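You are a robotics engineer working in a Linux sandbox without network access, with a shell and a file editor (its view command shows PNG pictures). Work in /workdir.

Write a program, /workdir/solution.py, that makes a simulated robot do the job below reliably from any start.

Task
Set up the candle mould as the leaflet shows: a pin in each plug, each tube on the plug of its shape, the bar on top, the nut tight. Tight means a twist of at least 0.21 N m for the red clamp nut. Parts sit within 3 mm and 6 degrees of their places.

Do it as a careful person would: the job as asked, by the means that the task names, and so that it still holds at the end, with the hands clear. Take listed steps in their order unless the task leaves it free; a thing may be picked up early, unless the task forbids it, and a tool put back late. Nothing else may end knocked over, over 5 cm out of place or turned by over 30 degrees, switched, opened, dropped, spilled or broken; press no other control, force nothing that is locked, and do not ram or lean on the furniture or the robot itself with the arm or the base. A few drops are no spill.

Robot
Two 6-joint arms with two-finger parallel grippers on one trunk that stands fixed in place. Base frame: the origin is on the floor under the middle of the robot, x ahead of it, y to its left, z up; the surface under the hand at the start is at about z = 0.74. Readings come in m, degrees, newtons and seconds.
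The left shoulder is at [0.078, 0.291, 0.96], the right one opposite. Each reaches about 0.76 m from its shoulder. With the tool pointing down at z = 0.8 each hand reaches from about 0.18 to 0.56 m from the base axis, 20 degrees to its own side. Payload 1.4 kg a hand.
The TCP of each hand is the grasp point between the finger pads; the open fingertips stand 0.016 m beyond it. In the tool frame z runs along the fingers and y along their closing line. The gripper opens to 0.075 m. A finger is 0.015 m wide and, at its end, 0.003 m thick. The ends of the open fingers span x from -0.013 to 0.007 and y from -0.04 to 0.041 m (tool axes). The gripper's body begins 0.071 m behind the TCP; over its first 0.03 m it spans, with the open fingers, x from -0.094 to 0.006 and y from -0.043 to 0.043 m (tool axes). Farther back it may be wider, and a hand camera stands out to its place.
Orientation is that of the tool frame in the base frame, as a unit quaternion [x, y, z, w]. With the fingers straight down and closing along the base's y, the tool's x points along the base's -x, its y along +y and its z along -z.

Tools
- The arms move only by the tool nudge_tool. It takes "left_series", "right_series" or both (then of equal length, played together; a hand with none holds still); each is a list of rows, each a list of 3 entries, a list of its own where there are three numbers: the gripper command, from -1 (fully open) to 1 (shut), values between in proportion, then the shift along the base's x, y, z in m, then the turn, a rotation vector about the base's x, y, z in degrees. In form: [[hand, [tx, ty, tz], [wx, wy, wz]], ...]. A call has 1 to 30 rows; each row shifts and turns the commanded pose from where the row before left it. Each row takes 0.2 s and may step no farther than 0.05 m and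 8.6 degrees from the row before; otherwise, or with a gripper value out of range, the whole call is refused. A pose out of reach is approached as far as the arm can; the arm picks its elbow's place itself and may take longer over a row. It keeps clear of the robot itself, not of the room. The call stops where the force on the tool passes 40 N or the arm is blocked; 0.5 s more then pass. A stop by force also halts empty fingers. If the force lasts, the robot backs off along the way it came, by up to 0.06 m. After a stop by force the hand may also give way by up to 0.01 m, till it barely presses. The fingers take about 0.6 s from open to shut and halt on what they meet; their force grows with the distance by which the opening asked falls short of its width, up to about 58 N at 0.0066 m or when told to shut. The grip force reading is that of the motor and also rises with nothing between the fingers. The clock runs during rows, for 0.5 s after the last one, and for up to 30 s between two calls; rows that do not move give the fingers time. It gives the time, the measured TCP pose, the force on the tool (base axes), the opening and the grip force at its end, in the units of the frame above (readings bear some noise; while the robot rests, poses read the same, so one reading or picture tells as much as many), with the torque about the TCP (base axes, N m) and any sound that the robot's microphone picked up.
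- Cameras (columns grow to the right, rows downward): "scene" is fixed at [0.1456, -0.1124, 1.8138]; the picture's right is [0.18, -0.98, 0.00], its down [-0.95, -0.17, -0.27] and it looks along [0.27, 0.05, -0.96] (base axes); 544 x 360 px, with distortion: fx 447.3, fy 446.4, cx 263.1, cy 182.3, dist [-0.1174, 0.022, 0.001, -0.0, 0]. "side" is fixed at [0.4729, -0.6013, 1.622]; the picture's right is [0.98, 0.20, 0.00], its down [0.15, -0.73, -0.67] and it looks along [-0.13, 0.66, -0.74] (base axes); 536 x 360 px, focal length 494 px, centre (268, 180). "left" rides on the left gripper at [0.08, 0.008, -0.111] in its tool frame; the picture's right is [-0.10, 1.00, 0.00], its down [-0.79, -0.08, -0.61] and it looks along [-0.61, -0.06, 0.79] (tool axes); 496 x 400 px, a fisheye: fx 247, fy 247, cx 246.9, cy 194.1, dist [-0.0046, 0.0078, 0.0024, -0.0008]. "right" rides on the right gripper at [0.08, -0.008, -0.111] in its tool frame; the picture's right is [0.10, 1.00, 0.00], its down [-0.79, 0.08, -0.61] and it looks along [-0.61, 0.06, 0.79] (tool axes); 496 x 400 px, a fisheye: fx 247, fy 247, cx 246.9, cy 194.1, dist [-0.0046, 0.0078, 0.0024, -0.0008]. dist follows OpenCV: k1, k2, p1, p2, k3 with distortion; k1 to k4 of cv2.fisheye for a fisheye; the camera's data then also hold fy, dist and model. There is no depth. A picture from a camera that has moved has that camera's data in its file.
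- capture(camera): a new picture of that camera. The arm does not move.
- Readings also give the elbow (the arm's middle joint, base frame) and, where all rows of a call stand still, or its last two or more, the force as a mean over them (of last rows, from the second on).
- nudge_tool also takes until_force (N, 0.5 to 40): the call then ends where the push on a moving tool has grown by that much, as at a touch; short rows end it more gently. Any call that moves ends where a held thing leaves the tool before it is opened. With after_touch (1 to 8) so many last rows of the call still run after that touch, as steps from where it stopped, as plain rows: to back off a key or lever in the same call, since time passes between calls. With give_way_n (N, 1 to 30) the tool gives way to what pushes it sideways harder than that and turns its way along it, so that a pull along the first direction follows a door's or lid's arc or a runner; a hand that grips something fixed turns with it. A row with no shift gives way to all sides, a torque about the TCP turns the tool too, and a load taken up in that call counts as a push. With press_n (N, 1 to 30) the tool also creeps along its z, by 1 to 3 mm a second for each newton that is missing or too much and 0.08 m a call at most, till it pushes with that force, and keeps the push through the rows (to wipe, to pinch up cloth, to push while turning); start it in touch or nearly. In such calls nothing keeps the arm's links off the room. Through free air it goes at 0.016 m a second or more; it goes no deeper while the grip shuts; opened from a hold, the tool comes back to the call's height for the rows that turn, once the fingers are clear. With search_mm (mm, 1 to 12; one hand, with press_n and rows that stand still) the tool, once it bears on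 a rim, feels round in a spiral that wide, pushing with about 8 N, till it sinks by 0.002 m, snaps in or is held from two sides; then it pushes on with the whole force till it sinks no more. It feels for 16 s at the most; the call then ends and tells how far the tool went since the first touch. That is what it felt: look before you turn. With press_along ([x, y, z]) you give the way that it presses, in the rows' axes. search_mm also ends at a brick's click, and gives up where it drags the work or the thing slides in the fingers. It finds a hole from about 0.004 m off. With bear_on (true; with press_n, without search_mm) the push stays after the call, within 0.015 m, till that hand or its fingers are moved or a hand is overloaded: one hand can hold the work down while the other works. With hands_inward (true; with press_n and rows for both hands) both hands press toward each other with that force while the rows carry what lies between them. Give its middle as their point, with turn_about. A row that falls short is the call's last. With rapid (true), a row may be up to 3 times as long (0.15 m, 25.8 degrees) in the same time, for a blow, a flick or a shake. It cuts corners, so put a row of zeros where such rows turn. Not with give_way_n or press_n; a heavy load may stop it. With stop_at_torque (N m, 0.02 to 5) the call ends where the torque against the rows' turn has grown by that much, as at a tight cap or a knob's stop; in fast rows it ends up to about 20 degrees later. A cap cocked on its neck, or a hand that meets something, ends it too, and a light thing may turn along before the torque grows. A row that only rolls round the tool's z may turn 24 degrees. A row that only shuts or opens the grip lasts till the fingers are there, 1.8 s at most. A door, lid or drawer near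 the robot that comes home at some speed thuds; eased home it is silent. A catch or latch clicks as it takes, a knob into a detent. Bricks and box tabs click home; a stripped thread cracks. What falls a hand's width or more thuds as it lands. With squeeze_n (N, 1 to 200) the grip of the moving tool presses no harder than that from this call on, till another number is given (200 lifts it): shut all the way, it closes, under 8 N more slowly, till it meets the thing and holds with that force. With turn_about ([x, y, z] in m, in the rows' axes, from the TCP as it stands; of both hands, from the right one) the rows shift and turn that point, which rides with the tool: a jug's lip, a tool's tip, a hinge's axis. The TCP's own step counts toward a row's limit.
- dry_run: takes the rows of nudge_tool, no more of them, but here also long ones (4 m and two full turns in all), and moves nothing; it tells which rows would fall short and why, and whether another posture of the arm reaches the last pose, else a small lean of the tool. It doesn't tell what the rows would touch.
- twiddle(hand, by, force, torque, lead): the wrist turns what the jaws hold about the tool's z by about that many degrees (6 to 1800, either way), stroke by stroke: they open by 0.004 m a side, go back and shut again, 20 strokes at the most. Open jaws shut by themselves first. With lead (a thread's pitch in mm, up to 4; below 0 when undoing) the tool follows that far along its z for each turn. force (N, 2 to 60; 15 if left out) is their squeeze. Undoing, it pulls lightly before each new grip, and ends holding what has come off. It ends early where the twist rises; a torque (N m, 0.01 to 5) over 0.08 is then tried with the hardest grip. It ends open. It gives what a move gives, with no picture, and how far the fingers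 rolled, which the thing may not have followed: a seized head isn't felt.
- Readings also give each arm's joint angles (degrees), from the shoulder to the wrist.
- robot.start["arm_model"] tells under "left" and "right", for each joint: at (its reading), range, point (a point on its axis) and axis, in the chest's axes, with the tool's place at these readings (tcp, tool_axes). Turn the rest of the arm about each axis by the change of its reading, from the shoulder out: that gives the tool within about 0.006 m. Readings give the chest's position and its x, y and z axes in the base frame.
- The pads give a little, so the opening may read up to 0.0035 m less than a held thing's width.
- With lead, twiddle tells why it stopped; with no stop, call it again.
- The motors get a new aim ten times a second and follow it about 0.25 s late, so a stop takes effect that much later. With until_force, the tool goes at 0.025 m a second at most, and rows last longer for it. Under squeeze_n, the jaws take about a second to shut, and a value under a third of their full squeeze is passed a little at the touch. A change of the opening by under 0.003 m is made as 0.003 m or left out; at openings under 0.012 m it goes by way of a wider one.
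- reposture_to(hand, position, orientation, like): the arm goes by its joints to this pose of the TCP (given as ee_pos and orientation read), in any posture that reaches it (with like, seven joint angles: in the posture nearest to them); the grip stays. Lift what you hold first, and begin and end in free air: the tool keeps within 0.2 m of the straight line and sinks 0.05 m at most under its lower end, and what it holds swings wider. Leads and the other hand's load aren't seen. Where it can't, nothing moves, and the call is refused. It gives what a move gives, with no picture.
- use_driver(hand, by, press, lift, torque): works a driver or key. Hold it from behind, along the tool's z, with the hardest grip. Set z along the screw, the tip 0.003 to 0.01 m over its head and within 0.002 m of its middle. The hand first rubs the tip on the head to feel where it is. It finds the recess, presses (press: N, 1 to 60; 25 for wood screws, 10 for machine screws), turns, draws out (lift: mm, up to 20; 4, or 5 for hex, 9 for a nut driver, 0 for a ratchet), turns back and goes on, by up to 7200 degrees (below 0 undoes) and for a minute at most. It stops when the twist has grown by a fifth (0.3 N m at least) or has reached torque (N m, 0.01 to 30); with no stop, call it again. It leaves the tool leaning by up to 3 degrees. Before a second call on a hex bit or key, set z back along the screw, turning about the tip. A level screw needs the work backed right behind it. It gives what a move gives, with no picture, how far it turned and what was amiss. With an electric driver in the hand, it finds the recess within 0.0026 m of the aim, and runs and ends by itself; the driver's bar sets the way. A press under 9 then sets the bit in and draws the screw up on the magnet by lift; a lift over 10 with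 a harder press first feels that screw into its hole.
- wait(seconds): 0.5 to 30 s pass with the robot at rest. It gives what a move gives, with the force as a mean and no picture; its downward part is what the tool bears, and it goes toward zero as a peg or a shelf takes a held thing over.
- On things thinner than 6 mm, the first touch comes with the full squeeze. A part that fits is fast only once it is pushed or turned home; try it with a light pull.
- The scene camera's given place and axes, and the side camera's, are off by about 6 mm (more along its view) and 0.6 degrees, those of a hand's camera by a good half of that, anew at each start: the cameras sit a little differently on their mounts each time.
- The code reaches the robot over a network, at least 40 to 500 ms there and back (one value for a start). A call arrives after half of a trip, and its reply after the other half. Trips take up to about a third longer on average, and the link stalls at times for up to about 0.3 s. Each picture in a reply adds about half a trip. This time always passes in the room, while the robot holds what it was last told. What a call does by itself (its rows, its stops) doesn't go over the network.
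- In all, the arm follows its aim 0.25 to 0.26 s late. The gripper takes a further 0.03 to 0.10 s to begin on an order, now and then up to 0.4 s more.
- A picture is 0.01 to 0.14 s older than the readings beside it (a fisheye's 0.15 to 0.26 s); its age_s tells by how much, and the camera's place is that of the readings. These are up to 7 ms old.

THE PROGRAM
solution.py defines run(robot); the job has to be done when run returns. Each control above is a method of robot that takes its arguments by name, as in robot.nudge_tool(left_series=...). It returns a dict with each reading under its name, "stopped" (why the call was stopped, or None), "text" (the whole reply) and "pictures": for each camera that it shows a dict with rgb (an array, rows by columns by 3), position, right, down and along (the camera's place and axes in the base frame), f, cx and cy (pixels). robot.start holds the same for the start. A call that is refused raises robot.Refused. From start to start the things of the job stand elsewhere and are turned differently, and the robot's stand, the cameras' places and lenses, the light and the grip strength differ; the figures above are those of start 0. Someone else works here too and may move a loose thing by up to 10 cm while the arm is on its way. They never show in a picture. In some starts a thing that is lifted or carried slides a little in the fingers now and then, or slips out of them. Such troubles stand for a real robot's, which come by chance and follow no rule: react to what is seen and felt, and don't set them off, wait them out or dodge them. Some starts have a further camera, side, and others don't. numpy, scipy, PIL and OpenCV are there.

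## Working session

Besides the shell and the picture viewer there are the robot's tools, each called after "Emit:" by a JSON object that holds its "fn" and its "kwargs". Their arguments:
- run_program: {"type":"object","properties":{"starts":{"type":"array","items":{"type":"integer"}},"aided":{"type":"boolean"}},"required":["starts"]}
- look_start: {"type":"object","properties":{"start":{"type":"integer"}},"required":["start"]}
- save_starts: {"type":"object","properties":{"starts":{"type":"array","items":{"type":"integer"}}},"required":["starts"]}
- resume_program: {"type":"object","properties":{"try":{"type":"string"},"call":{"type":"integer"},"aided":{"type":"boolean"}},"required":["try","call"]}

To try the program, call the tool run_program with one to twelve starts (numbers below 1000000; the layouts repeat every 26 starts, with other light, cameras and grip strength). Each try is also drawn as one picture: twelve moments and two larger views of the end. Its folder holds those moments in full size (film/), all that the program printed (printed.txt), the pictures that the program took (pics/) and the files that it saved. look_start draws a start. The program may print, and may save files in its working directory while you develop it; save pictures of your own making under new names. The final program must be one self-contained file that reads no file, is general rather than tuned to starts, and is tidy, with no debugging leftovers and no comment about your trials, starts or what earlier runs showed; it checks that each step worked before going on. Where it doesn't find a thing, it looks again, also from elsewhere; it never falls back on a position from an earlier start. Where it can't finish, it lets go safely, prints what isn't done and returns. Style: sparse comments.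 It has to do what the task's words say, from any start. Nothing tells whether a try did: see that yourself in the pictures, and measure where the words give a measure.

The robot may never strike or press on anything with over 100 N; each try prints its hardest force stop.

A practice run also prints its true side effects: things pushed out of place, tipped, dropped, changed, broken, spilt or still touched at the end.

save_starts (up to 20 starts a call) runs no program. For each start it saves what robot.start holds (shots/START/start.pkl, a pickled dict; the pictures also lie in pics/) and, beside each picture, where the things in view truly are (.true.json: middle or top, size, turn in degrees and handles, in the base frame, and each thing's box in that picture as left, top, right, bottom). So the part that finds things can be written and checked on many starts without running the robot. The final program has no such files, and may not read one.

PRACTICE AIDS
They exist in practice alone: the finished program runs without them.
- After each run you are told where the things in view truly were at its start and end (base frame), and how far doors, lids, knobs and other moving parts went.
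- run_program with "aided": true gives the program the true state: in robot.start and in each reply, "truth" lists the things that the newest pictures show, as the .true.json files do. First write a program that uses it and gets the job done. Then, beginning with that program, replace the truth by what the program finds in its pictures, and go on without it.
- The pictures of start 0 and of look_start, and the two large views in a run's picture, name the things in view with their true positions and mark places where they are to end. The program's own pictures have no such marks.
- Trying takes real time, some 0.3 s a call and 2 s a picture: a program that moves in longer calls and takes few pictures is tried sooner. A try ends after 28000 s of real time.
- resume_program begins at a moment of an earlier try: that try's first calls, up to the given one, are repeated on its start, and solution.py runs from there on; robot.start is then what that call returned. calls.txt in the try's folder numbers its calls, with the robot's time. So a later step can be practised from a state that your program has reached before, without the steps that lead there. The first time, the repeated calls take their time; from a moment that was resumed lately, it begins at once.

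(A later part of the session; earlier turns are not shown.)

```bash
cd /workdir/dev; cat p3.py p4.py
```

```text
# ---------------------------------------------------------------- arms

class Chain:
    """Closed-form kinematics of one arm, in joint angles that are alike for both arms."""
    JOINTS = [0, 1, 3, 4, 5, 6]

    def __init__(self, start, side):
        model, chest = start['arm_model'][side], np.array(start['chest position'])
        mirror = np.sign(model['axis'][0][2])
        self.side = side
        self.sign, self.zero = np.array([mirror, 1, 1, 1, mirror, mirror]), rad([0, 0, 0, 0, 90, 0])
        self.limits = np.sort((rad(model['range'])[self.JOINTS].T - self.zero).T * self.sign[:, None])
        # Folded any tighter, the forearm meets the shoulder.
        self.limits[2, 1] = rad(155)
        q, P = self.canonical(model['at']), np.array(model['point'])[self.JOINTS] + chest
        self.root = np.r_[P[0, :2], P[1, 2]]
        forearm, wrist = rot(2, -q[0]) @ (P[3] - P[2]), rot(2, q[0]) @ rot(1, q[1:4].sum())
        self.bend = q[1] + q[2] - np.arctan2(forearm[0], forearm[2])
        self.links = norm(P[1] - self.root), norm(P[2] - P[1]), norm(forearm), (P[4] - P[3]) @ wrist[:, 2]
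        self.tip = ((model['tcp'] + chest - P[3] - self.links[3] * wrist[:, 2])
                    @ wrist @ rot(0, q[4]) @ rot(2, q[5]))

    def canonical(self, degrees):
        return (rad(degrees)[self.JOINTS] - self.zero) * self.sign

    def frames(self, q):
        """The places of shoulder, elbow and the two wrist joints, and the tool's pose."""
        yaw, pitch = rot(2, q[..., 0]), np.cumsum(q[..., 1:4], -1) - (0, self.bend, 0)
        points = [self.root + self.links[0] * yaw[..., 0]]
        for k in range(3):
            R = yaw @ rot(1, pitch[..., k])
            points.append(points[-1] + self.links[k + 1] * R[..., 2])
        R = R @ rot(0, q[..., 4]) @ rot(2, q[..., 5])
        return points, pose(points[-1] + R @ self.tip, R)

    def fk(self, q):
        return self.frames(q)[1]

    def jacobian(self, q):
        return offset(self.fk(q + 1e-6 * np.eye(6)), self.fk(q)).T / 1e-6

    def ik(self, T):
        offset_, upper, fore, wrist = self.links
        w = apply(T, -self.tip) - self.root
        yaw = np.arctan2(w[..., 1], w[..., 0])
        L = rot(2, -yaw) @ T[..., :3, :3]
        pitch = np.arctan2(L[..., 0, 2], L[..., 2, 2]) % (2 * np.pi)
        r = np.hypot(w[..., 0], w[..., 1]) - offset_ - wrist * np.sin(pitch)
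        z = w[..., 2] - wrist * np.cos(pitch)
        fold = np.arccos(np.clip((r * r + z * z - upper ** 2 - fore ** 2) / (2 * upper * fore), -1, 1))
        lift = np.arctan2(r, z) - np.arctan2(fore * np.sin(fold), upper + fore * np.cos(fold))
        return np.stack([yaw, lift, fold + self.bend, pitch - lift - fold - self.bend,
                         -np.arcsin(np.clip(L[..., 1, 2], -1, 1)), np.arctan2(L[..., 1, 0], L[..., 1, 1])], -1)

    def margin(self, q):
        """Degrees to the nearest joint limit or to a stretched elbow."""
        limits = np.minimum(q - self.limits[:, 0], self.limits[:, 1] - q).min(-1)
        return np.degrees(np.minimum(limits, (q[..., 2] - self.bend - rad(8)) / 3))

    def weight(self, q):
        """The rough torque of the arm's own weight on each joint."""
        P, T = self.frames(q)
        centres = [(a + b) / 2 for a, b in zip(P, P[1:])] + [P[3] + T[..., :3, :3] @ (0.005, 0, 0.07)]
        yaw = rot(2, q[..., 0])
        axes = [yaw[..., 1]] * 3 + [(yaw @ rot(1, q[..., 1:4].sum(-1)))[..., 0]]
        torque = np.zeros(q.shape)
        for j, axis in enumerate(axes):
            lever = sum(force * (c - P[j]) for force, c in zip((11.8, 9.8, 5.9, 9.8)[j:], centres[j:]))
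            torque[..., j + 1] = lever[..., 0] * axis[..., 1] - lever[..., 1] * axis[..., 0]
        return torque

    def read(self, reply):
        """Joint angles from a reply, sharpened by its finer tool pose."""
        q = self.canonical(reply[self.side + '_joint angles'])
        T = pose(reply[self.side + '_ee_pos'], Rotation.from_quat(reply[self.side + '_orientation']).as_matrix())
        weights = np.repeat([4.0, 0.75], 3)
        J = self.jacobian(q) * weights[:, None]
        return q + np.linalg.solve(J.T @ J + np.eye(6), J.T @ (weights * offset(T, self.fk(q))))


class Fingers:
    """The gripper's shape in the tool frame."""
    OPEN, FACE, TIP = 0.075, 0.0057, 0.016
    DEPTHS = np.array([-0.071, -0.052, -0.042, -0.03, -0.015, -0.005, 0.005, 0.015])
    THICKNESS = np.array([0.0221, 0.0221, 0.0187, 0.0134, 0.0072, 0.0057, 0.0037, 0.0016])
    BACK = np.array([-0.075, -0.065, -0.056, -0.0448, -0.031, -0.022, -0.0138, -0.0036])

    def __init__(self, gap):
        self.gap = gap

    def edges(self, eye):
        rows, z = [], np.linspace(-0.05, 0.013, 24)
        for k in (-1, 1):
            outer = np.c_[0 * z + self.FACE, k * (self.gap / 2 + np.interp(z, self.DEPTHS, self.THICKNESS)), z]
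            inner = np.c_[np.interp(z, self.DEPTHS, self.BACK),
                          k * (self.gap / 2 + np.interp(z, (-0.03, -0.01, 0.005), (0.002, 0.0005, 0.0001))), z][8:]
            rows += [edges(P, unit(np.gradient(P, axis=0)), (0, side, 0), -BRIGHT, contrast=14)
                     for P, side in ((outer, k), (inner, -k))]
            rows.append(edges([(0.0034, k * (self.gap / 2 + 0.001), 0.0159)], (0, 1, 0), UP, -BRIGHT, 14, 3))
        return np.vstack(rows)

    def shell(self):
        for k in (-1, 1):
            rings = [[(self.FACE, k * (self.gap / 2 + t), z), (self.FACE, k * self.gap / 2, z), (x, k * self.gap / 2, z)]
                     for z, t, x in zip(self.DEPTHS, self.THICKNESS, self.BACK)]
            yield from (np.array(a + b) for a, b in zip(rings, rings[1:]))
        yield np.array([(x, y, z) for x in (0.006, -0.094) for y in (-0.062, 0, 0.062) for z in (-0.067, -0.13)])

    def balls(self):
        """Spheres that cover fingers, body and camera, as rows of middle and radius."""
        rows = []
        for z in (0.0142, 0.01, 0.005, -0.001, -0.008, -0.016, -0.026, -0.038, -0.052):
            r, back = max(np.interp(z, self.DEPTHS, self.THICKNESS) / 2, 0.0015), np.interp(z, self.DEPTHS, self.BACK)
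            count = int((self.FACE - back) / (r + 0.003)) + 1
            rows += [(x, k * (self.gap / 2 + r), z, r) for k in (-1, 1)
                     for x in np.linspace(back + r / 2, self.FACE + 0.001 - r, max(count, 2))]
        wide = max(0.028, self.gap / 2 + 0.004)
        rows += [(x, y, -0.085, 0.02) for x in (-0.01, -0.044, -0.078) for y in np.linspace(-wide, wide, 4)]
        rows += [(-0.044, 0, -0.12, 0.042), (0.015, 0, -0.115, 0.015), (0.045, 0, -0.12, 0.015), (0.085, 0, -0.118, 0.027)]
        return np.array(rows)


class Lead:
    """How far a command has to lead the joints, for their friction and for the weight in the hand.

    A Kalman filter learns a scale for each joint's friction, that weight, and where a stop has left the command.
    """
    STIFFNESS = np.array([80, 80, 80, 10, 10, 10])
    IDLE, PER_TORQUE = rad([0.25, 0.34, 0.05, 0.18, 0.36, 0.34]), rad([0, 0.042, 0.08, 0.46, 0.45, 0])

    def __init__(self, chain):
        self.chain, self.state, self.cov = chain, np.r_[np.ones(6), 0.0], np.diag([0.12 ** 2] * 6 + [0] * 7)

    def carry(self, weight):
        self.cov[6], self.cov[:, 6] = 0, 0
        self.state[6], self.cov[6, 6] = weight, 0.25 ** 2 * (weight > 0)

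    def interrupt(self):
        self.cov[7:, 7:] += spread(10, 2)

    def terms(self, q, heading):
        band = self.IDLE + self.PER_TORQUE * np.abs(self.chain.weight(q))
        return np.c_[np.diag(heading * band), self.chain.jacobian(q)[2] / self.STIFFNESS]

    def at(self, q, heading):
        return self.terms(q, heading) @ self.state

    def learn(self, q, heading, seen):
        """Takes in the lead seen after a move, and returns by how much the commanded pose was mistaken."""
        back = np.linalg.inv(self.chain.jacobian(q))
        H, miss = np.c_[self.terms(q, heading), back], seen - self.at(q, heading)
        self.cov[:6, :6] += 0.015 ** 2 * np.eye(6)
        S = H @ self.cov @ H.T + back @ spread(0.7, 0.13) @ back.T + rad(0.06) ** 2 * np.eye(6)
        gain = self.cov @ H.T @ np.linalg.inv(S) / max(1, miss @ np.linalg.solve(S, miss) / 10)
        self.state, self.cov = self.state + gain[:7] @ miss, self.cov - gain @ H @ self.cov
        return gain[7:] @ miss


class Hand:
    """One arm with its camera. It corrects for joint friction and for errors in the joint readings."""
    PLAY = rad([0.17, 0.05, 0.04, 0.03, 0.05, 0.04])
    # Error terms: joint offsets, sag under load, the tool's seat and the shoulder's seat.
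    USUAL = np.r_[np.zeros(6), rad([0, 0.02, 0.05, 0.25, 0.8, 0]), 0.0015, 0, 0.0015, np.zeros(9)]
    DOUBT = np.r_[rad([0.5, 1.2, 1.8, 2, 1.5, 2.8, 0, 0.05, 0.1, 0.25, 0.3, 0]), [0.0015] * 3, rad([0.3] * 3),
                  0.007, 0.007, 0.001, rad([0, 0, 0.6])]

    def __init__(self, robot, side):
        self.robot, self.side, self.chain = robot, side, Chain(robot.start, side)
        self.reply, self.q = robot.start, self.chain.read(robot.start)
        self.aim, self.grip = self.chain.fk(self.q), -1.0
        self.lead, self.slack = Lead(self.chain), np.zeros(6)
        self.mount = inv(self.aim) @ View(robot.start['pictures'][side]).T
        self.errors, self.gains = self.USUAL, 1.0
        self.calibrated, self.load, self.hold = False, None, None

    @property
    def gap(self):
        return self.reply[self.side + '_finger_gap']

    @property
    def twist(self):
        return self.reply[self.side + '_wrist_torque'][2]

    @property
    def links(self):
        return self.q - self.PLAY * self.slack

    @property
    def T(self):
        return self.tool(self.links)

    def tool(self, q, errors=None):
        e = self.errors if errors is None else errors
        T = self.chain.fk(q + e[:6] + e[6:12] * self.chain.weight(q))
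        return nudged(np.eye(4), e[18:]) @ T @ nudged(np.eye(4), e[12:18])

    def joints(self, T):
        e = self.errors
        q = self.chain.ik(inv(nudged(np.eye(4), e[18:])) @ T @ inv(nudged(np.eye(4), e[12:18]))) - e[:6]
        return q - e[6:12] * self.chain.weight(q - e[6:12] * self.chain.weight(q))

    def balls(self, q, gap):
        """The middles and radii of spheres round gripper, forearm and load, at joint positions q."""
        rows, P = Fingers(gap).balls(), self.chain.frames(q)[0]
        if self.load is not None:
            cover = self.load.balls()
            rows = np.vstack([rows, np.c_[apply(self.hold, cover[:, :3]), cover[:, 3]]])
        arm = np.stack([P[1] + t * (P[2] - P[1]) for t in (0, 0.25, 0.5, 0.75, 1)] + [P[3]], -2)
        return np.concatenate([arm, apply(self.tool(q), rows[:, :3])], -2), np.r_[[0.045] * 6, rows[:, 3]]

    def shell(self):
        P, T = self.chain.frames(self.q)
        star = 0.06 * np.vstack([np.eye(3), -np.eye(3)])
        return ([np.vstack([a + star, b + star]) for a, b in zip(P, P[1:])]
                + [apply(T, points) for points in Fingers(self.gap).shell()]
                + [np.vstack([P[3], apply(T, self.mount[:3, 3]) + star / 2])])

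    def row_to(self, aim):
        step = offset(aim, self.aim)
        shift, turn = step[:3].round(4), np.degrees(step[3:]).round(2)
        self.aim = nudged(self.aim, np.r_[shift, rad(turn)])
        return [self.grip, shift.tolist(), turn.tolist()]

    def send(self, aims, **options):
        """Plays commanded poses, split into rows that the robot accepts."""
        poses, last = [], self.aim
        for aim in aims:
            step = offset(aim, last)
            n = int(max(norm(step[:3]) / 0.045, norm(step[3:]) / rad(8))) + 1
            poses += [nudged(last, step * (k + 1) / n) for k in range(n)]
            last = aim
        for k in range(0, len(poses), 30):
            before, rows = self.aim, [self.row_to(T) for T in poses[k:k + 30]]
            try:
                self.take(self.robot.nudge_tool(**{self.side + '_series': rows}, **options))
            except self.robot.Refused as reason:
                self.aim = before
                raise Trouble('a move was refused: %s' % reason)
            if self.reply['stopped'] or 'out of reach' in self.reply['text']:
                self.aim = self.chain.fk(self.q)
                self.lead.interrupt()
                return False
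        return True

    def take(self, reply):
        q = self.chain.read(reply)
        self.slack = np.clip(self.slack + (q - self.q) / (2 * self.PLAY), -1, 1)
        self.reply, self.q = reply, q

    def follow(self, path, free=True, **options):
        """Runs through joint positions, each led by as much as friction will hold the joints back."""
        last, slack, still = self.links, self.slack, rad(0.05)
        travel = np.array(path) - last
        first = travel[(np.abs(travel) > still).argmax(0), range(6)]
        heading = np.where(np.where(np.abs(first) > still, first, slack) < 0, -1, 1)
        aims = list(np.linspace(self.chain.ik(self.aim), self.q + self.lead.at(last, heading), 4)[1:3])
        for q in path:
            heading = np.where((last - q) * heading > still, -heading, heading)
            ahead = np.maximum((q - last) * heading, 0) * heading
            last, slack = last + ahead, np.clip(slack + ahead / self.PLAY, -1, 1)
            aims.append(q + self.PLAY * slack + self.lead.at(q, heading))
        aims = np.clip(aims, self.chain.limits[:, 0] + rad(0.3), self.chain.limits[:, 1] - rad(0.3))
        done = self.send(self.chain.fk(np.vstack([aims, aims[-1:]])), **options)
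        if done and free and np.abs(travel).max() > rad(2) and self.chain.margin(self.q) > 1:
            self.aim = nudged(self.aim, -self.lead.learn(self.q, heading, self.chain.ik(self.aim) - self.q))
        return done

    def pushing(self, T, point, force):
        """The joint aims with which a point of the tool, held at T, exerts this force."""
        q = self.joints(T)
        wrench = np.r_[force, np.cross(T[:3, :3] @ point, force)]
        return q + wrench @ self.chain.jacobian(q) / Lead.STIFFNESS

    def line(self, T, step=0.012, **options):
        """A straight move that slows down at its end, or ends where the arm's reach does."""
        d = offset(T, self.T)
        n = int(max(norm(d[:3]), 0.2 * norm(d[3:])) / step) + 1
        t = np.r_[np.arange(1, n) / n, 1 - 0.4 / n, 1 - 0.12 / n, 1][:, None]
        path = self.joints(nudged(self.T, d * t))
        reached = np.cumprod(self.chain.margin(path) > min(0.7, self.chain.margin(self.links) - 0.2)).sum()
        return reached > 0 and self.follow(path[:reached], **options)

    def settle(self, T, tolerance, point=np.zeros(3), step=0.012):
        """Moves straight to T, and corrects till a point of the tool is within tolerance."""
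        for _ in range(4):
            miss = (apply(self.T, point) - apply(T, point)) * (1, 1, 0.6)
            if norm(miss) < tolerance or not self.line(T, step):
                break

    def set_gap(self, gap, **options):
        self.grip = float(np.clip(1 - 2 * gap / Fingers.OPEN, -1, 1))
        self.send([self.aim] * 2, **options)

    def carry(self, part):
        self.load = part
        self.lead.carry(part.weight if part else 0.0)

    def look(self):
        view = View(self.robot.capture(camera=self.side)['pictures'][self.side], self.gains)
        view.T = self.T @ self.mount
        return view.without(apply(self.T, P) for P in Fingers(self.gap).shell())

    def find_fingers(self, views):
        """Corrects the camera's seat on the gripper by where it sees the open fingers."""
        view = copy.copy(views[0])
        view.T, view.blocked = self.mount, 0 * view.blocked
        view.image = np.mean([np.sqrt(64 * v.image) for v in views], 0)
        fit = Fit(view, Fingers(Fingers.OPEN), np.eye(4), hinged(spread(2.7, 0.25), view.eye),
                  reaches=(12, 10, 8, 6, 4, 3, 2, 2))
        if fit.quality > 0.4:
            self.mount = inv(fit.T) @ self.mount

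    def calibrate(self, sightings, base):
        """Fits the error terms to sightings of the base: joints, the camera pose assumed, the fit."""
        Q, cameras, fits = zip(*sightings)
        Q, cameras, seen = np.array(Q), np.array(cameras), np.array([fit.T for fit in fits])
        sharpness = np.linalg.inv(np.linalg.cholesky([2 * fit.cov + spread(0.4, 0.08) for fit in fits]))

        def residuals(x):
            expected = cameras @ inv(self.tool(Q, self.USUAL + x * self.DOUBT) @ self.mount) @ base
            r = (sharpness @ offset(expected, seen)[..., None]).ravel()
            return np.r_[r / (1 + r * r / 9) ** 0.25, x]

        result = least_squares(residuals, np.zeros(len(self.USUAL)))
        self.errors = self.USUAL + result.x * self.DOUBT
        return norm(result.fun[:6 * len(Q)].reshape(-1, 6), axis=1)


# ---------------------------------------------------------------- planning

TILTS = rad(np.r_[-20:56:5, 57.5:66:2.5])
TILTS_AFTER_FALL = rad(np.r_[-60:66:5, 75:116:10])


def clearance(hand, q, gap, obstacles, floor=True):
    """The least distance between the arm at joint positions q and the things round it."""
    P, radii = hand.balls(q, gap)
    # Only the fingers and their load may come down to the table.
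    headroom = P[..., 2] - TABLE - np.where(radii < 0.0125, -0.012, 0.007)
    trunk = np.maximum(np.maximum(P[..., 0] - 0.12, P[..., 2] - 0.98), np.abs(P[..., 1]) - 0.38)
    free = np.minimum(headroom, trunk) - radii if floor else np.ones(P.shape[:-1])
    for thing in obstacles:
        near = norm(P - thing.middle, axis=-1) - radii < norm(thing.half) + thing.height / 2 + 0.12
        near &= P[..., 2] - radii < thing.middle[2] + max(thing.height, 0.11) + 0.04
        free[near] = np.minimum(free[near], thing.distance(P[near]) - np.broadcast_to(radii, near.shape)[near])
    return free.min(-1)


def pose_costs(hand, poses, lifts, gap, obstacles):
    """How awkward tool poses are, together with the way up from them; infinite where impossible."""
    q = hand.joints(np.stack([shifted(poses, UP * lift) for lift in lifts], 1))
    margin, cost = hand.chain.margin(q).min(1), np.full(len(poses), np.inf)
    tips = apply(poses, [(x, y, Fingers.TIP) for x in (-0.003, Fingers.FACE) for y in (-gap / 2, gap / 2)])
    for k in np.array_split(np.flatnonzero((margin > 2.5) & (tips[..., 2].min(1) > TABLE - 0.0015)), 4):
        if len(k):
            room = clearance(hand, q[k], gap, obstacles).min(1)
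            cost[k] = np.where(room > 0.001, 0.008 / np.maximum(room, 0.001), np.inf)
    return cost + 5 / np.maximum(margin, 1) + 0.25 * (q[:, 0, 4:] ** 2).sum(1)


class Grasp:
    """A hand, its pose G on a part, and the part's poses at origin and goal; the cost covers both ends."""

    def __init__(self, cost, hand, G, width, pinch, origin, goal):
        self.cost, self.hand, self.G, self.width, self.pinch = cost, hand, G, width, pinch
        self.origin, self.goal, self.hold, self.aside = origin, goal, inv(G), False


def open_gap(width):
    return np.minimum(width + 0.016, Fingers.OPEN)


def parting_gap(width):
    return np.maximum(width + 0.007, 0.014)


def best_grasp(hand, part, goal, obstacles, rough=False):
    """The best way for one hand to bring a part to its goal.

    In a rough move a tube may be taken from any side, and may end up standing turned in any way.
    """
    askew = rough and isinstance(part, Tube)
    sides, turns = rad(Part.sides if askew else part.sides), 0 if askew and lean_of(goal) < 0.1 else part.turns
    turns = turns if part.seat is None else 1
    rise, sweep = (0.04, 0) if rough else (part.rise, part.sweep)
    options = [(tilt, *pinch) for tilt in (TILTS_AFTER_FALL if part.fallen else TILTS) for pinch in part.pinches(tilt)]
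    tilts, heights, points, extras = map(np.array, zip(*options))
    G = pose(heights[:, None] * UP, tool_axes(sides[:, None], tilts)) @ pose(-points)
    widths = np.array([part.width(side) for side in sides]).round(3)
    take, put = np.zeros((2,) + G.shape[:2])
    for width in np.unique(widths):
        k, shape = widths == width, (-1, len(options))
        poses = G[k].reshape(-1, 4, 4)
        take[k] = pose_costs(hand, part.T @ poses, (0, 0.025, 0.05), open_gap(width), obstacles).reshape(shape)
        put[k] = pose_costs(hand, goal @ poses, (0, 0.025, rise), parting_gap(width), obstacles).reshape(shape)
    take += 60 * askew * (widths - widths.min())[:, None]
    put = np.mean([np.roll(put, k, 0) for k in range(sweep + 1)], 0)
    alike = np.cos((sides[:, None] - sides) * turns) > 0.999
    slant = (tilts - rad(part.best_tilt)) / rad(30) * (lean_of(part.T) < rad(40))
    cost = take[:, None] + put + np.where(alike, 0, np.inf)[..., None] + extras + slant ** 2
    a, b, m = np.unravel_index(cost.argmin(), cost.shape)
    return Grasp(cost[a, b, m], hand, G[a, m], widths[a], points[m], part.T, goal @ flat(0, 0, sides[b] - sides[a], 0))


def joint_path(hand, corners):
    """Steps of one row each along straight lines in joint space, slower at both ends."""
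    fine = np.vstack([np.linspace(a, b, 20) for a, b in zip(corners, corners[1:])])
    T = hand.chain.fk(fine)
    d = offset(T[1:], T[:-1])
    rows = np.r_[0, np.cumsum(np.max([norm(d[:, :3], axis=1) / 0.03, norm(d[:, 3:], axis=1) / rad(6.5),
                                      np.abs(np.diff(fine, axis=0)).max(1) / rad(7)], 0) + 1e-9)]
    t = np.linspace(0, 1, int(1.25 * rows[-1]) + 3)[1:]
    t = t - 0.75 * np.sin(2 * np.pi * t) / (2 * np.pi) * np.where(t < 0.5, 0.5, 1)
    return np.stack([np.interp(t * rows[-1], rows, column) for column in fine.T], 1), fine


def route(hand, goal, obstacles, room=0.025):
    """A path to the goal joints that passes over all loose parts, and higher or nearer if need be."""
    def via(q, up, back):
        T, (P, radii) = hand.tool(q), hand.balls(q, hand.gap)
        up += far * max(0, TABLE + 0.14 - (P[:, 2] - radii).min())
        inward = unit((hand.chain.root - T[:3, 3]) * (1, 1, 0))
        q = hand.joints(shifted(T, UP * up + back * inward))
        q += max(0, hand.chain.bend + rad(16) - q[2]) * np.array([0, -0.5, 1, -0.5, 0, 0])
        return np.clip(q, hand.chain.limits[:, 0] + rad(3), hand.chain.limits[:, 1] - rad(3))

    ends = np.array([hand.links, goal])
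    far = norm(np.diff(hand.tool(ends)[:, :2, 3], axis=0)) > 0.05
    allowed = np.minimum(clearance(hand, ends, hand.gap, obstacles) - 0.002, room)
    detours, best = [(0, 0), (0.04, 0), (0.08, 0), (0.06, 0.06), (0.13, 0.03), (0.12, 0.12)], (-np.inf, None)
    for first, second in sorted(((a, b) for a in detours for b in detours), key=np.sum):
        path, fine = joint_path(hand, [ends[0], via(ends[0], *first), via(goal, *second), goal])
        P = hand.chain.fk(fine)[:, :3, 3]
        wanted = np.minimum(room, (allowed + 0.15 * norm(P[:, None] - P[[0, -1]], axis=-1)).min(1))
        spare = (clearance(hand, fine, hand.gap, obstacles) - wanted).min()
        if spare >= 0:
            return path
        best = max(best, (spare, path), key=lambda option: option[0])
    if best[0] < -0.6 * room:
        raise Trouble('no free way for the %s arm' % hand.side)
    return best[1]


def viewpoints(hand, base, obstacles, count=6):
    """Joint positions, as unlike each other as can be, from which the hand sees the whole base."""
    random, n = np.random.default_rng(0), 2500
    P = base.T[:3, 3] + random.uniform((-0.16, -0.14, 0.16), (0.0, 0.14, 0.22), (n, 3))
    azimuth = np.arctan2(*(P - hand.chain.root).T[1::-1]) + random.uniform(-0.7, 0.7, n)
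    T = pose(P, tool_axes(azimuth, random.uniform(0, 0.8, n)) @ rot(2, random.uniform(-0.8, 0.8, n)))
    q = hand.joints(T)
    sight = unit(apply(inv(T @ hand.mount), apply(base.T, [(x, 0, base.PLATE) for x in (-0.135, 0, 0.135)])))
    q = q[(hand.chain.margin(q) > 5) & (sight[..., 2].min(1) > 0.7) & (sight[:, 1, 1] < -0.08)
          & (sight[..., 1].min(1) > -0.6)]
    q = q[clearance(hand, q, Fingers.OPEN, obstacles) > 0.04] if len(q) else q
    if len(q) < count:
        raise Trouble('the %s hand cannot look at the base' % hand.side)
    chosen = [q[norm(q - q.mean(0), axis=1).argmin()]]
    while len(chosen) < count:
        chosen.append(q[norm(q[:, None] - np.array(chosen), axis=-1).min(1).argmax()])
    tour = [chosen.pop(0)]
    while chosen:
        tour.append(chosen.pop(norm(chosen - tour[-1], axis=1).argmin()))
    return tour
```

```bash
cd /workdir/dev; sed -n 1,330p p5.py
```

```text
# ---------------------------------------------------------------- the map of the kit

class Bench:
    """Where the parts are, and the pictures that tell it."""

    def __init__(self, robot):
        self.robot, self.hands = robot, [Hand(robot, side) for side in ('left', 'right')]
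        self.base, self.leaflet, self.block, self.bar, self.nut = Base(), Leaflet(), Block(), Bar(), Nut()
        self.pins, self.tubes = [Pin() for _ in range(4)], make_tubes()
        self.parts = [self.base, self.leaflet, self.block, self.bar, self.nut] + self.pins + self.tubes
        self.scene_gains, self.scene_fix, self.backdrop, self.ends = 1.0, np.eye(4), None, ()
        for tube, x in zip(self.tubes, Base.SEATS):
            tube.place = pose((x, 0, Base.PLATE))
        self.bar.place = pose(UP * (Base.PLATE + self.tubes[0].height))
        self.nut.place = shifted(self.bar.place, UP * self.bar.height)

    def things(self, *excepted):
        excepted += tuple(hand.load for hand in self.hands)
        return [part for part in self.parts if part.T is not None and part not in excepted]

    def loose(self):
        return [part for part in self.things(self.base, self.leaflet) if part.seat is None and not part.in_block]

    def scene(self):
        view = View(self.robot.capture(camera='scene')['pictures']['scene'], self.scene_gains)
        view.T = self.scene_fix @ view.T
        if self.backdrop is not None:
            view.changed = ramp(norm(cv2.GaussianBlur(view.image - self.backdrop, (0, 0), 1), axis=-1), 8, 20)
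        return view.without(shell for hand in self.hands for shell in hand.shell())

    def loads(self):
        return [shell for hand in self.hands if hand.load for shell in hand.load.at(hand.T @ hand.hold).shell()]

    def unhidden(self, view, part, T):
        """The view without what stands in front of the part."""
        reach = norm(T[:2, 3] - view.eye[:2])
        shells = [shell for thing in self.things(part, self.leaflet, self.base, self.block) for shell in thing.shell()
                  if norm(thing.T[:2, 3] - view.eye[:2]) < reach or (part is self.base and thing.seat is not None)]
        return view.without(shells + self.loads())

    def open_table(self, P):
        x, y, _ = np.moveaxis(apply(inv(self.base.T), P), -1, 0)
        on_leaflet = apply(inv(levelled(self.leaflet.T)), P)
        return (((np.abs(x) > 0.14) | (np.abs(y) > 0.045))
                & ((np.abs(on_leaflet[..., 0]) > 0.22) | (on_leaflet[..., 1] > 0)))

    def guesses(self, view, part, middle, radius):
        """Scores and rough poses of a part on the table; after a fall also toppled, propped up or on the mould."""
        if part not in self.pins:
            yield from detect(view, part, middle, radius, self.open_table, 3)
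        if not part.fallen:
            return
        rest = view.without(shell for thing in self.things(part, self.base, self.leaflet) for shell in thing.shell())
        for score, T in detect(rest, Footprint(part) if part.topples else part, middle, radius,
                               lambda P: sample(view.changed, view.project(P)), 3):
            yield from ((score, lying) for lying in part.sprawls(T[:3, 3], yaw_of(T)))
        for T in self.ends:
            if norm(T[:2, 3] - middle) < radius:
                yield from ((0.5, shifted(T, UP * rise)) for rise in (0, part.entry))
                for way in rad(np.arange(0, 360, 60)):
                    yield 0.5, part.resting(T[:3, 3], rot(2, way) @ rot(1, 0.6 * part.prop) @ rot(2, -way) @ T[:3, :3], T[2, 3])

    def locate(self, view, part, middle, radius, quality=0.0):
        """Notes the part's pose, if the view shows it within radius of middle."""
        found, sure = [], part.sure - 0.07 * (part.fallen and not view.fisheye)
        for score, T in self.guesses(view, part, middle, radius):
            if score > 0.3:
                fit = search(self.unhidden(view, part, T), part, T, part.blur(T), 600, 2)
                if fit.quality > quality and (score + fit.quality) / 2 > sure:
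                    found.append((score + fit.quality + part.fallen * fit.merit / 30, fit.T))
        if found:
            self.note(part, max(found, key=lambda option: option[0])[1])
        return bool(found)

    def track(self, view, part, least=0.55):
        """Updates a loose part's pose. True if it was seen, False if it is missing, None if it is hidden."""
        T = part.T if part.fallen else levelled(part.T)
        own = self.unhidden(view, part, T)
        share = len(visible_edges(own, part, T)) / len(part.edges(apply(inv(T), view.eye)))
        if share < least:
            return None
        fit = scan(own, part, T, part.blur(T), part.aliases(T))
        if fit.quality < 0.5 + 0.1 * part.fallen and self.locate(view, part, T[:2, 3], 0.13, fit.quality + 0.1):
            return True
        if fit.quality > max(0.4 - 0.08 * part.misses, 0.2):
            self.note(part, fit.T)
            return True
        return False if share > 0.55 else None

    def note(self, part, T):
        """Takes the pose T, or the one that looks the same and is nearest to the pose known so far."""
        if part.T is not None:
            turn, alike = yaw_of(inv(T) @ part.T), part.turns / (2 * np.pi)
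            T = T @ flat(0, 0, np.round(turn * alike) / alike if alike else turn, 0)
        part.T, part.lost = T, False
        for other in self.parts:
            if part is self.base and other.seat is not None:
                other.T = T @ other.seat
            elif part is self.block and other.in_block:
                other.T, other.lost = T @ pose((Block.HOLES[self.pins.index(other)], 0, Block.HOLE_FLOOR)), False

    def find_base(self, view, middle, radius, cov):
        score, T = detect(view, self.base, middle, radius, count=1)[0]
        fit = max((search(view, self.base, T @ flat(0, 0, yaw, 0), cov) for yaw in (0, np.pi)),
                  key=lambda fit: fit.support)
        return fit.T if (score + fit.quality) / 2 > self.base.sure else None

    def survey(self):
        view, base = self.scene(), self.base
        T = self.find_base(view, (0.5, 0.0), 0.3, spread((3, 3, 6), (0.3, 0.3, 1.5)))
        if T is None:
            raise Trouble('the base was not found')
        self.scene_gains, self.scene_fix = base.at(T).gains(view), levelled(T) @ inv(T)
        base.T = levelled(T)
        view = self.scene()
        self.backdrop = view.image
        usual = base.T @ pose((0, -0.135, 0.005), rot(0, Leaflet.LEAN))
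        fit = search(view, self.leaflet, usual, spread((20, 15, 1), (1, 0.2, 5), base.T[:3, :3]), 6000)
        self.leaflet.T = fit.T if fit.quality > 0.45 else usual
        for part in self.tubes + [self.block, self.bar, self.nut]:
            self.locate(view, part, base.T[:2, 3], 0.42)

    def see_base(self, view):
        self.base.covered = [tube.seat is not None for tube in self.tubes]
        low, T = self.unhidden(view, self.base, self.base.T), levelled(self.base.T)
        cov = spread((2, 2, 0.8), (0.25, 0.25, 0.7))
        fit = Fit(low, self.base, T, cov)
        if fit.quality < 0.5 and fit.support > 25:
            fit = search(low, self.base, T, spread((6, 6, 0.8), (0.25, 0.25, 2.5)))
        seen = fit.quality > 0.35
        if seen:
            T, cov = fit.T, fit.cov + spread(0.2, 0.05)
        if any(self.base.covered):
            fit = Fit(view.without(self.loads() + list(self.nut.shell())), Crown(self.parts), T, cov)
            T, seen = fit.T if fit.quality > 0.35 else T, seen or fit.quality > 0.35
        found = None if seen else self.find_base(low, T[:2, 3], 0.13, spread((3, 3, 0.8), (0.25, 0.25, 1.5)))
        self.note(self.base, T if found is None else found)
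        if norm(offset(self.base.T, T) * (1, 1, 1, 0, 0, 0.1)) > 0.008:
            raise Trouble('the base was moved')

    def see_seated(self, view, part, rises=()):
        """Refines the pose of a part on the mould; tells whether it was seen there."""
        fit = scan(view, part, part.T, part.doubt, shifted(part.T, np.outer(rises, UP)))
        if fit.quality > 0.35:
            part.T, part.seat, part.doubt = fit.T, inv(self.base.T) @ fit.T, fit.cov + part.play() / 50
        return fit.quality > 0.35

    def see_load(self, view, grasp):
        """Finds the load in the fingers: near to where it was gripped, or wherever it has slid."""
        hand, part, T = grasp.hand, grasp.hand.load, grasp.hand.T
        prior = T @ grasp.hold
        arm = apply(T, grasp.pinch) - prior[:3, 3]
        fit = scan(view, part, prior, hinged(spread((1.2, 0.5, 1.2), (0.6, 1.5, 0.6), T[:3, :3]), arm),
                   shifted(prior, np.outer(part.slides, -UP)))
        if fit.quality < 0.5 and not isinstance(part, Pin):
            wide = search(view, part, prior, hinged(spread((8, 0.5, 8), (0.6, 10 + 10 * part.fallen, 0.6), T[:3, :3]), arm), 5000)
            fit = wide if wide.merit > fit.merit + 5 else fit
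        hand.hold = inv(T) @ fit.T if fit.quality > 0.3 else grasp.hold
        if fit.quality > 0.45 and norm(offset(hand.hold, grasp.hold) * (1, 1, 1, 0.06, 0.06, 0.06)) > 0.005:
            grasp.hold = hand.hold

    def free_spots(self, view, part, obstacles, lying):
        """Poses for a part on bare places of the mat, those with most room for the hand first."""
        yaws = rad(np.arange(0, 180, 15 if lying or part is self.bar else 180))
        grid = np.meshgrid(np.arange(-0.26, 0.27, 0.02), np.arange(0.07, 0.3, 0.02), yaws)
        mat, cover = levelled(self.leaflet.T), part.balls()
        spots = mat @ flat(*(a.ravel() for a in grid), 0)
        middles, half = spots[:, :3, 3] + 0.02 * UP, Footprint(part).half if lying else part.half
        rim = apply(spots, rectangle(*(half + 0.008), 0.015).points @ np.eye(2, 3))
        if lying:
            spots = spots @ shifted(part.sprawls(np.zeros(3), 0)[0], -TABLE * UP)
        uv = view.project(rim)
        tint = unit(sample(view.image, uv))
        bare = (norm(tint - np.median(tint, (0, 1)), axis=-1) < 0.08) | ~view.shows(uv)
        x, y, _ = np.moveaxis(apply(inv(mat), rim), -1, 0)
        room = np.min([(thing.distance(apply(spots, cover[:, :3])) - cover[:, 3]).min(1)
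                       for thing in self.things(part)], 0)
        free = (bare.mean(1) > 0.75) & (np.abs(x).max(1) < 0.29) & (y.max(1) < 0.31) & (room > 0.015)
        hand_room = np.min([thing.distance(middles) for thing in obstacles + self.things(part)], 0)
        reach = np.min([norm((middles - hand.chain.root)[:, :2], axis=1) for hand in self.hands], 0)
        merit = np.minimum(hand_room, 0.1) + np.minimum(room, 0.03) - 0.5 * np.abs(reach - 0.38)
        chosen = []
        for T in spots[free][np.argsort(-merit[free])]:
            if all(norm(offset(T, other) * (1, 1, 1, 0, 0, 0.1)) > 0.045 for other in chosen) and len(chosen) < 8:
                chosen.append(T)
        return chosen


# ---------------------------------------------------------------- moving parts about

class Cell(Bench):
    """The two hands at the bench. One works at a time, while the other is parked."""
    AWKWARD = 8

    def __init__(self, robot):
        super().__init__(robot)
        self.active, self.grasp = None, None

    def park(self, hand):
        out = np.sign(hand.chain.root[1])
        self.travel(hand, hand.joints(pose((0.23, 0.5 * out, 1.07), tool_axes(rad(50) * out, rad(25)))))
        self.active = None

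    def engage(self, hand):
        """Makes this hand (or none) the one at work."""
        if self.active not in (None, hand):
            self.park(self.active)
        self.active = hand

    def travel(self, hand, q, room=0.025):
        if not hand.follow(route(hand, q, self.things(), room)):
            raise Trouble('the %s arm was stopped on its way' % hand.side)

    def calibrate(self, hand):
        self.engage(hand)
        hand.set_gap(Fingers.OPEN)
        base, views, sightings = self.base, [], []
        for q in viewpoints(hand, base, self.things()):
            self.travel(hand, q, 0.04)
            views.append((hand.look(), hand.links))
        hand.find_fingers([view for view, _ in views])
        for view, q in views:
            view.T = hand.tool(q) @ hand.mount
            T = detect(view, base, base.T[:2, 3], 0.05, count=1)[0][1]
            T = T @ flat(0, 0, np.pi * (np.cos(yaw_of(T) - yaw_of(base.T)) < 0), 0)
            fit = search(view, base, T, spread(3, 1.5) if len(sightings) > 1 else spread(6, 3))
            fit = Fit(view, base, fit.T, spread(10, 5))
            if fit.quality > 0.45:
                sightings.append((q, view.T, fit))
                misfit = hand.calibrate(sightings, base.T)
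        if len(sightings) < 4 or np.median(misfit) > 4:
            raise Trouble('the %s arm could not be calibrated' % hand.side)
        hand.gains, hand.calibrated = base.gains(view), True

    def find(self, part):
        """Looks for a lost part: with the hand at work, from above, then from all round with each hand."""
        middle = self.base.T[:2, 3]
        last = middle if part.T is None else part.T[:2, 3]
        if self.active is not None and not part.fallen and self.locate(self.active.look(), part, last, 0.13):
            return
        self.engage(None)
        view = self.scene()
        if self.locate(view, part, last, 0.16) or self.locate(view, part, middle, 0.42):
            return
        for hand in self.hands:
            for q in viewpoints(hand, self.base, self.things(part)):
                self.engage(hand)
                self.travel(hand, q, 0.04)
                view = hand.look()
                if self.locate(view, part, last, 0.16) or self.locate(view, part, middle, 0.36):
                    return
        raise Trouble('the %s was not found' % part.name)

    def choose(self, part, goal, obstacles, rough=False):
        twins = [part, part.flipped()] if part.fallen and part.topples else [part]
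        grasps = [best_grasp(hand, twin, goal, obstacles, rough) for hand in self.hands for twin in twins]
        return min(grasps, key=lambda grasp: grasp.cost + 0.6 * (grasp.hand is not self.active))

    def sight(self, hand, part, around=0.22):
        """Looks at a part that is about to be gripped, and at its neighbours. Tells whether all stayed."""
        view, target, stayed = hand.look(), self.block if part.in_block else part, True
        if part.seat is not None:
            self.see_base(view)
            self.see_seated(view, part)
            return True
        for thing in self.loose():
            if thing is target or norm(thing.middle - part.middle) < around:
                before, seen = thing.T, self.track(view, thing, 0.15 if thing is target else 0.55)
                change = offset(thing.T, before)
                stayed &= norm(change[:3]) < 0.012 and norm(change[3:]) < rad(10)
                if thing is target and seen is False:
                    thing.lost, thing.misses = True, thing.misses + 1
                    raise Trouble('the %s is not where it was' % thing.name)
        if part.in_block:
            part.sunk = self.block.height - Block.HOLE_FLOOR
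            part.T = search(view, part, part.T, hinged(spread((1, 1, 0.7), (1.6, 1.6, 0.1)), 0.009 * UP), 800, 2).T
        return stayed

    def approach(self, part, goal, rough=False):
        """Brings an open hand to just above a part, and follows the part if it is moved meanwhile."""
        for _ in range(4):
            grasp = self.choose(part, goal, self.things(part), rough)
            if grasp.cost == np.inf:
                raise Trouble('there is no grasp for the %s' % part.name)
            hand, part.T, grasp.goal = grasp.hand, grasp.origin, inv(self.base.T) @ grasp.goal
            clear = part.top - apply(part.T @ grasp.G, UP * Fingers.TIP)[2] + 0.012
            self.engage(hand)
            hand.set_gap(open_gap(grasp.width))
            self.travel(hand, hand.joints(shifted(part.T @ grasp.G, UP * max(clear + 0.015, 0.05))))
            if self.sight(hand, part):
                hand.settle(shifted(part.T @ grasp.G, UP * clear), 0.004)
                if self.sight(hand, part):
                    hand.settle(shifted(part.T @ grasp.G, UP * clear), 0.002, grasp.pinch)
                    return grasp
        raise Trouble('the %s does not stay put' % part.name)

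    def seize(self, part, grasp):
        """Comes down round a part, makes sure that it is still there, and grips it."""
        hand = grasp.hand
        for _ in range(3):
            hand.settle(part.T @ grasp.G, 0.0012, grasp.pinch, 0.008)
            stayed = self.sight(hand, part, 0)
            miss = apply(inv(hand.T) @ part.T @ grasp.G, grasp.pinch) - grasp.pinch
            if not stayed or norm(miss) < 0.0045:
                break
        if not stayed or norm(miss) > 0.006:
            raise Trouble('the %s is not between the fingers' % part.name)
        hand.set_gap(0, squeeze_n=part.squeeze)
        if not self.grips(hand, part) or hand.gap > grasp.width + 0.004:
            raise Trouble('the fingers missed the %s' % part.name)
        hand.hold = grasp.hold = pose(miss * (1, 0, 1)) @ grasp.hold

    def pick(self, part, goal, rough=False):
        grasp = self.approach(part, goal, rough)
        hand = grasp.hand
        self.seize(part, grasp)
        self.grasp, grasp.origin, grasp.aside = grasp, part.T, rough
        part.in_block, part.seat, part.sunk = False, None, 0.0
        hand.carry(part)
        hand.line(shifted(hand.T, 0.03 * (part.T[:3, 2] if lean_of(part.T) < rad(25) else UP)), 0.006, free=False)
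        if self.grips(hand, part):
            hand.line(shifted(hand.T, 0.02 * UP))
        self.check(grasp, load=part not in self.pins, base=False)
        if part in self.tubes and apply(inv(hand.hold), UP * Fingers.TIP)[2] > part.height - 0.005:
            self.put_back(grasp)
            raise Trouble('the %s slid to the fingertips' % part.name)
        return grasp
```

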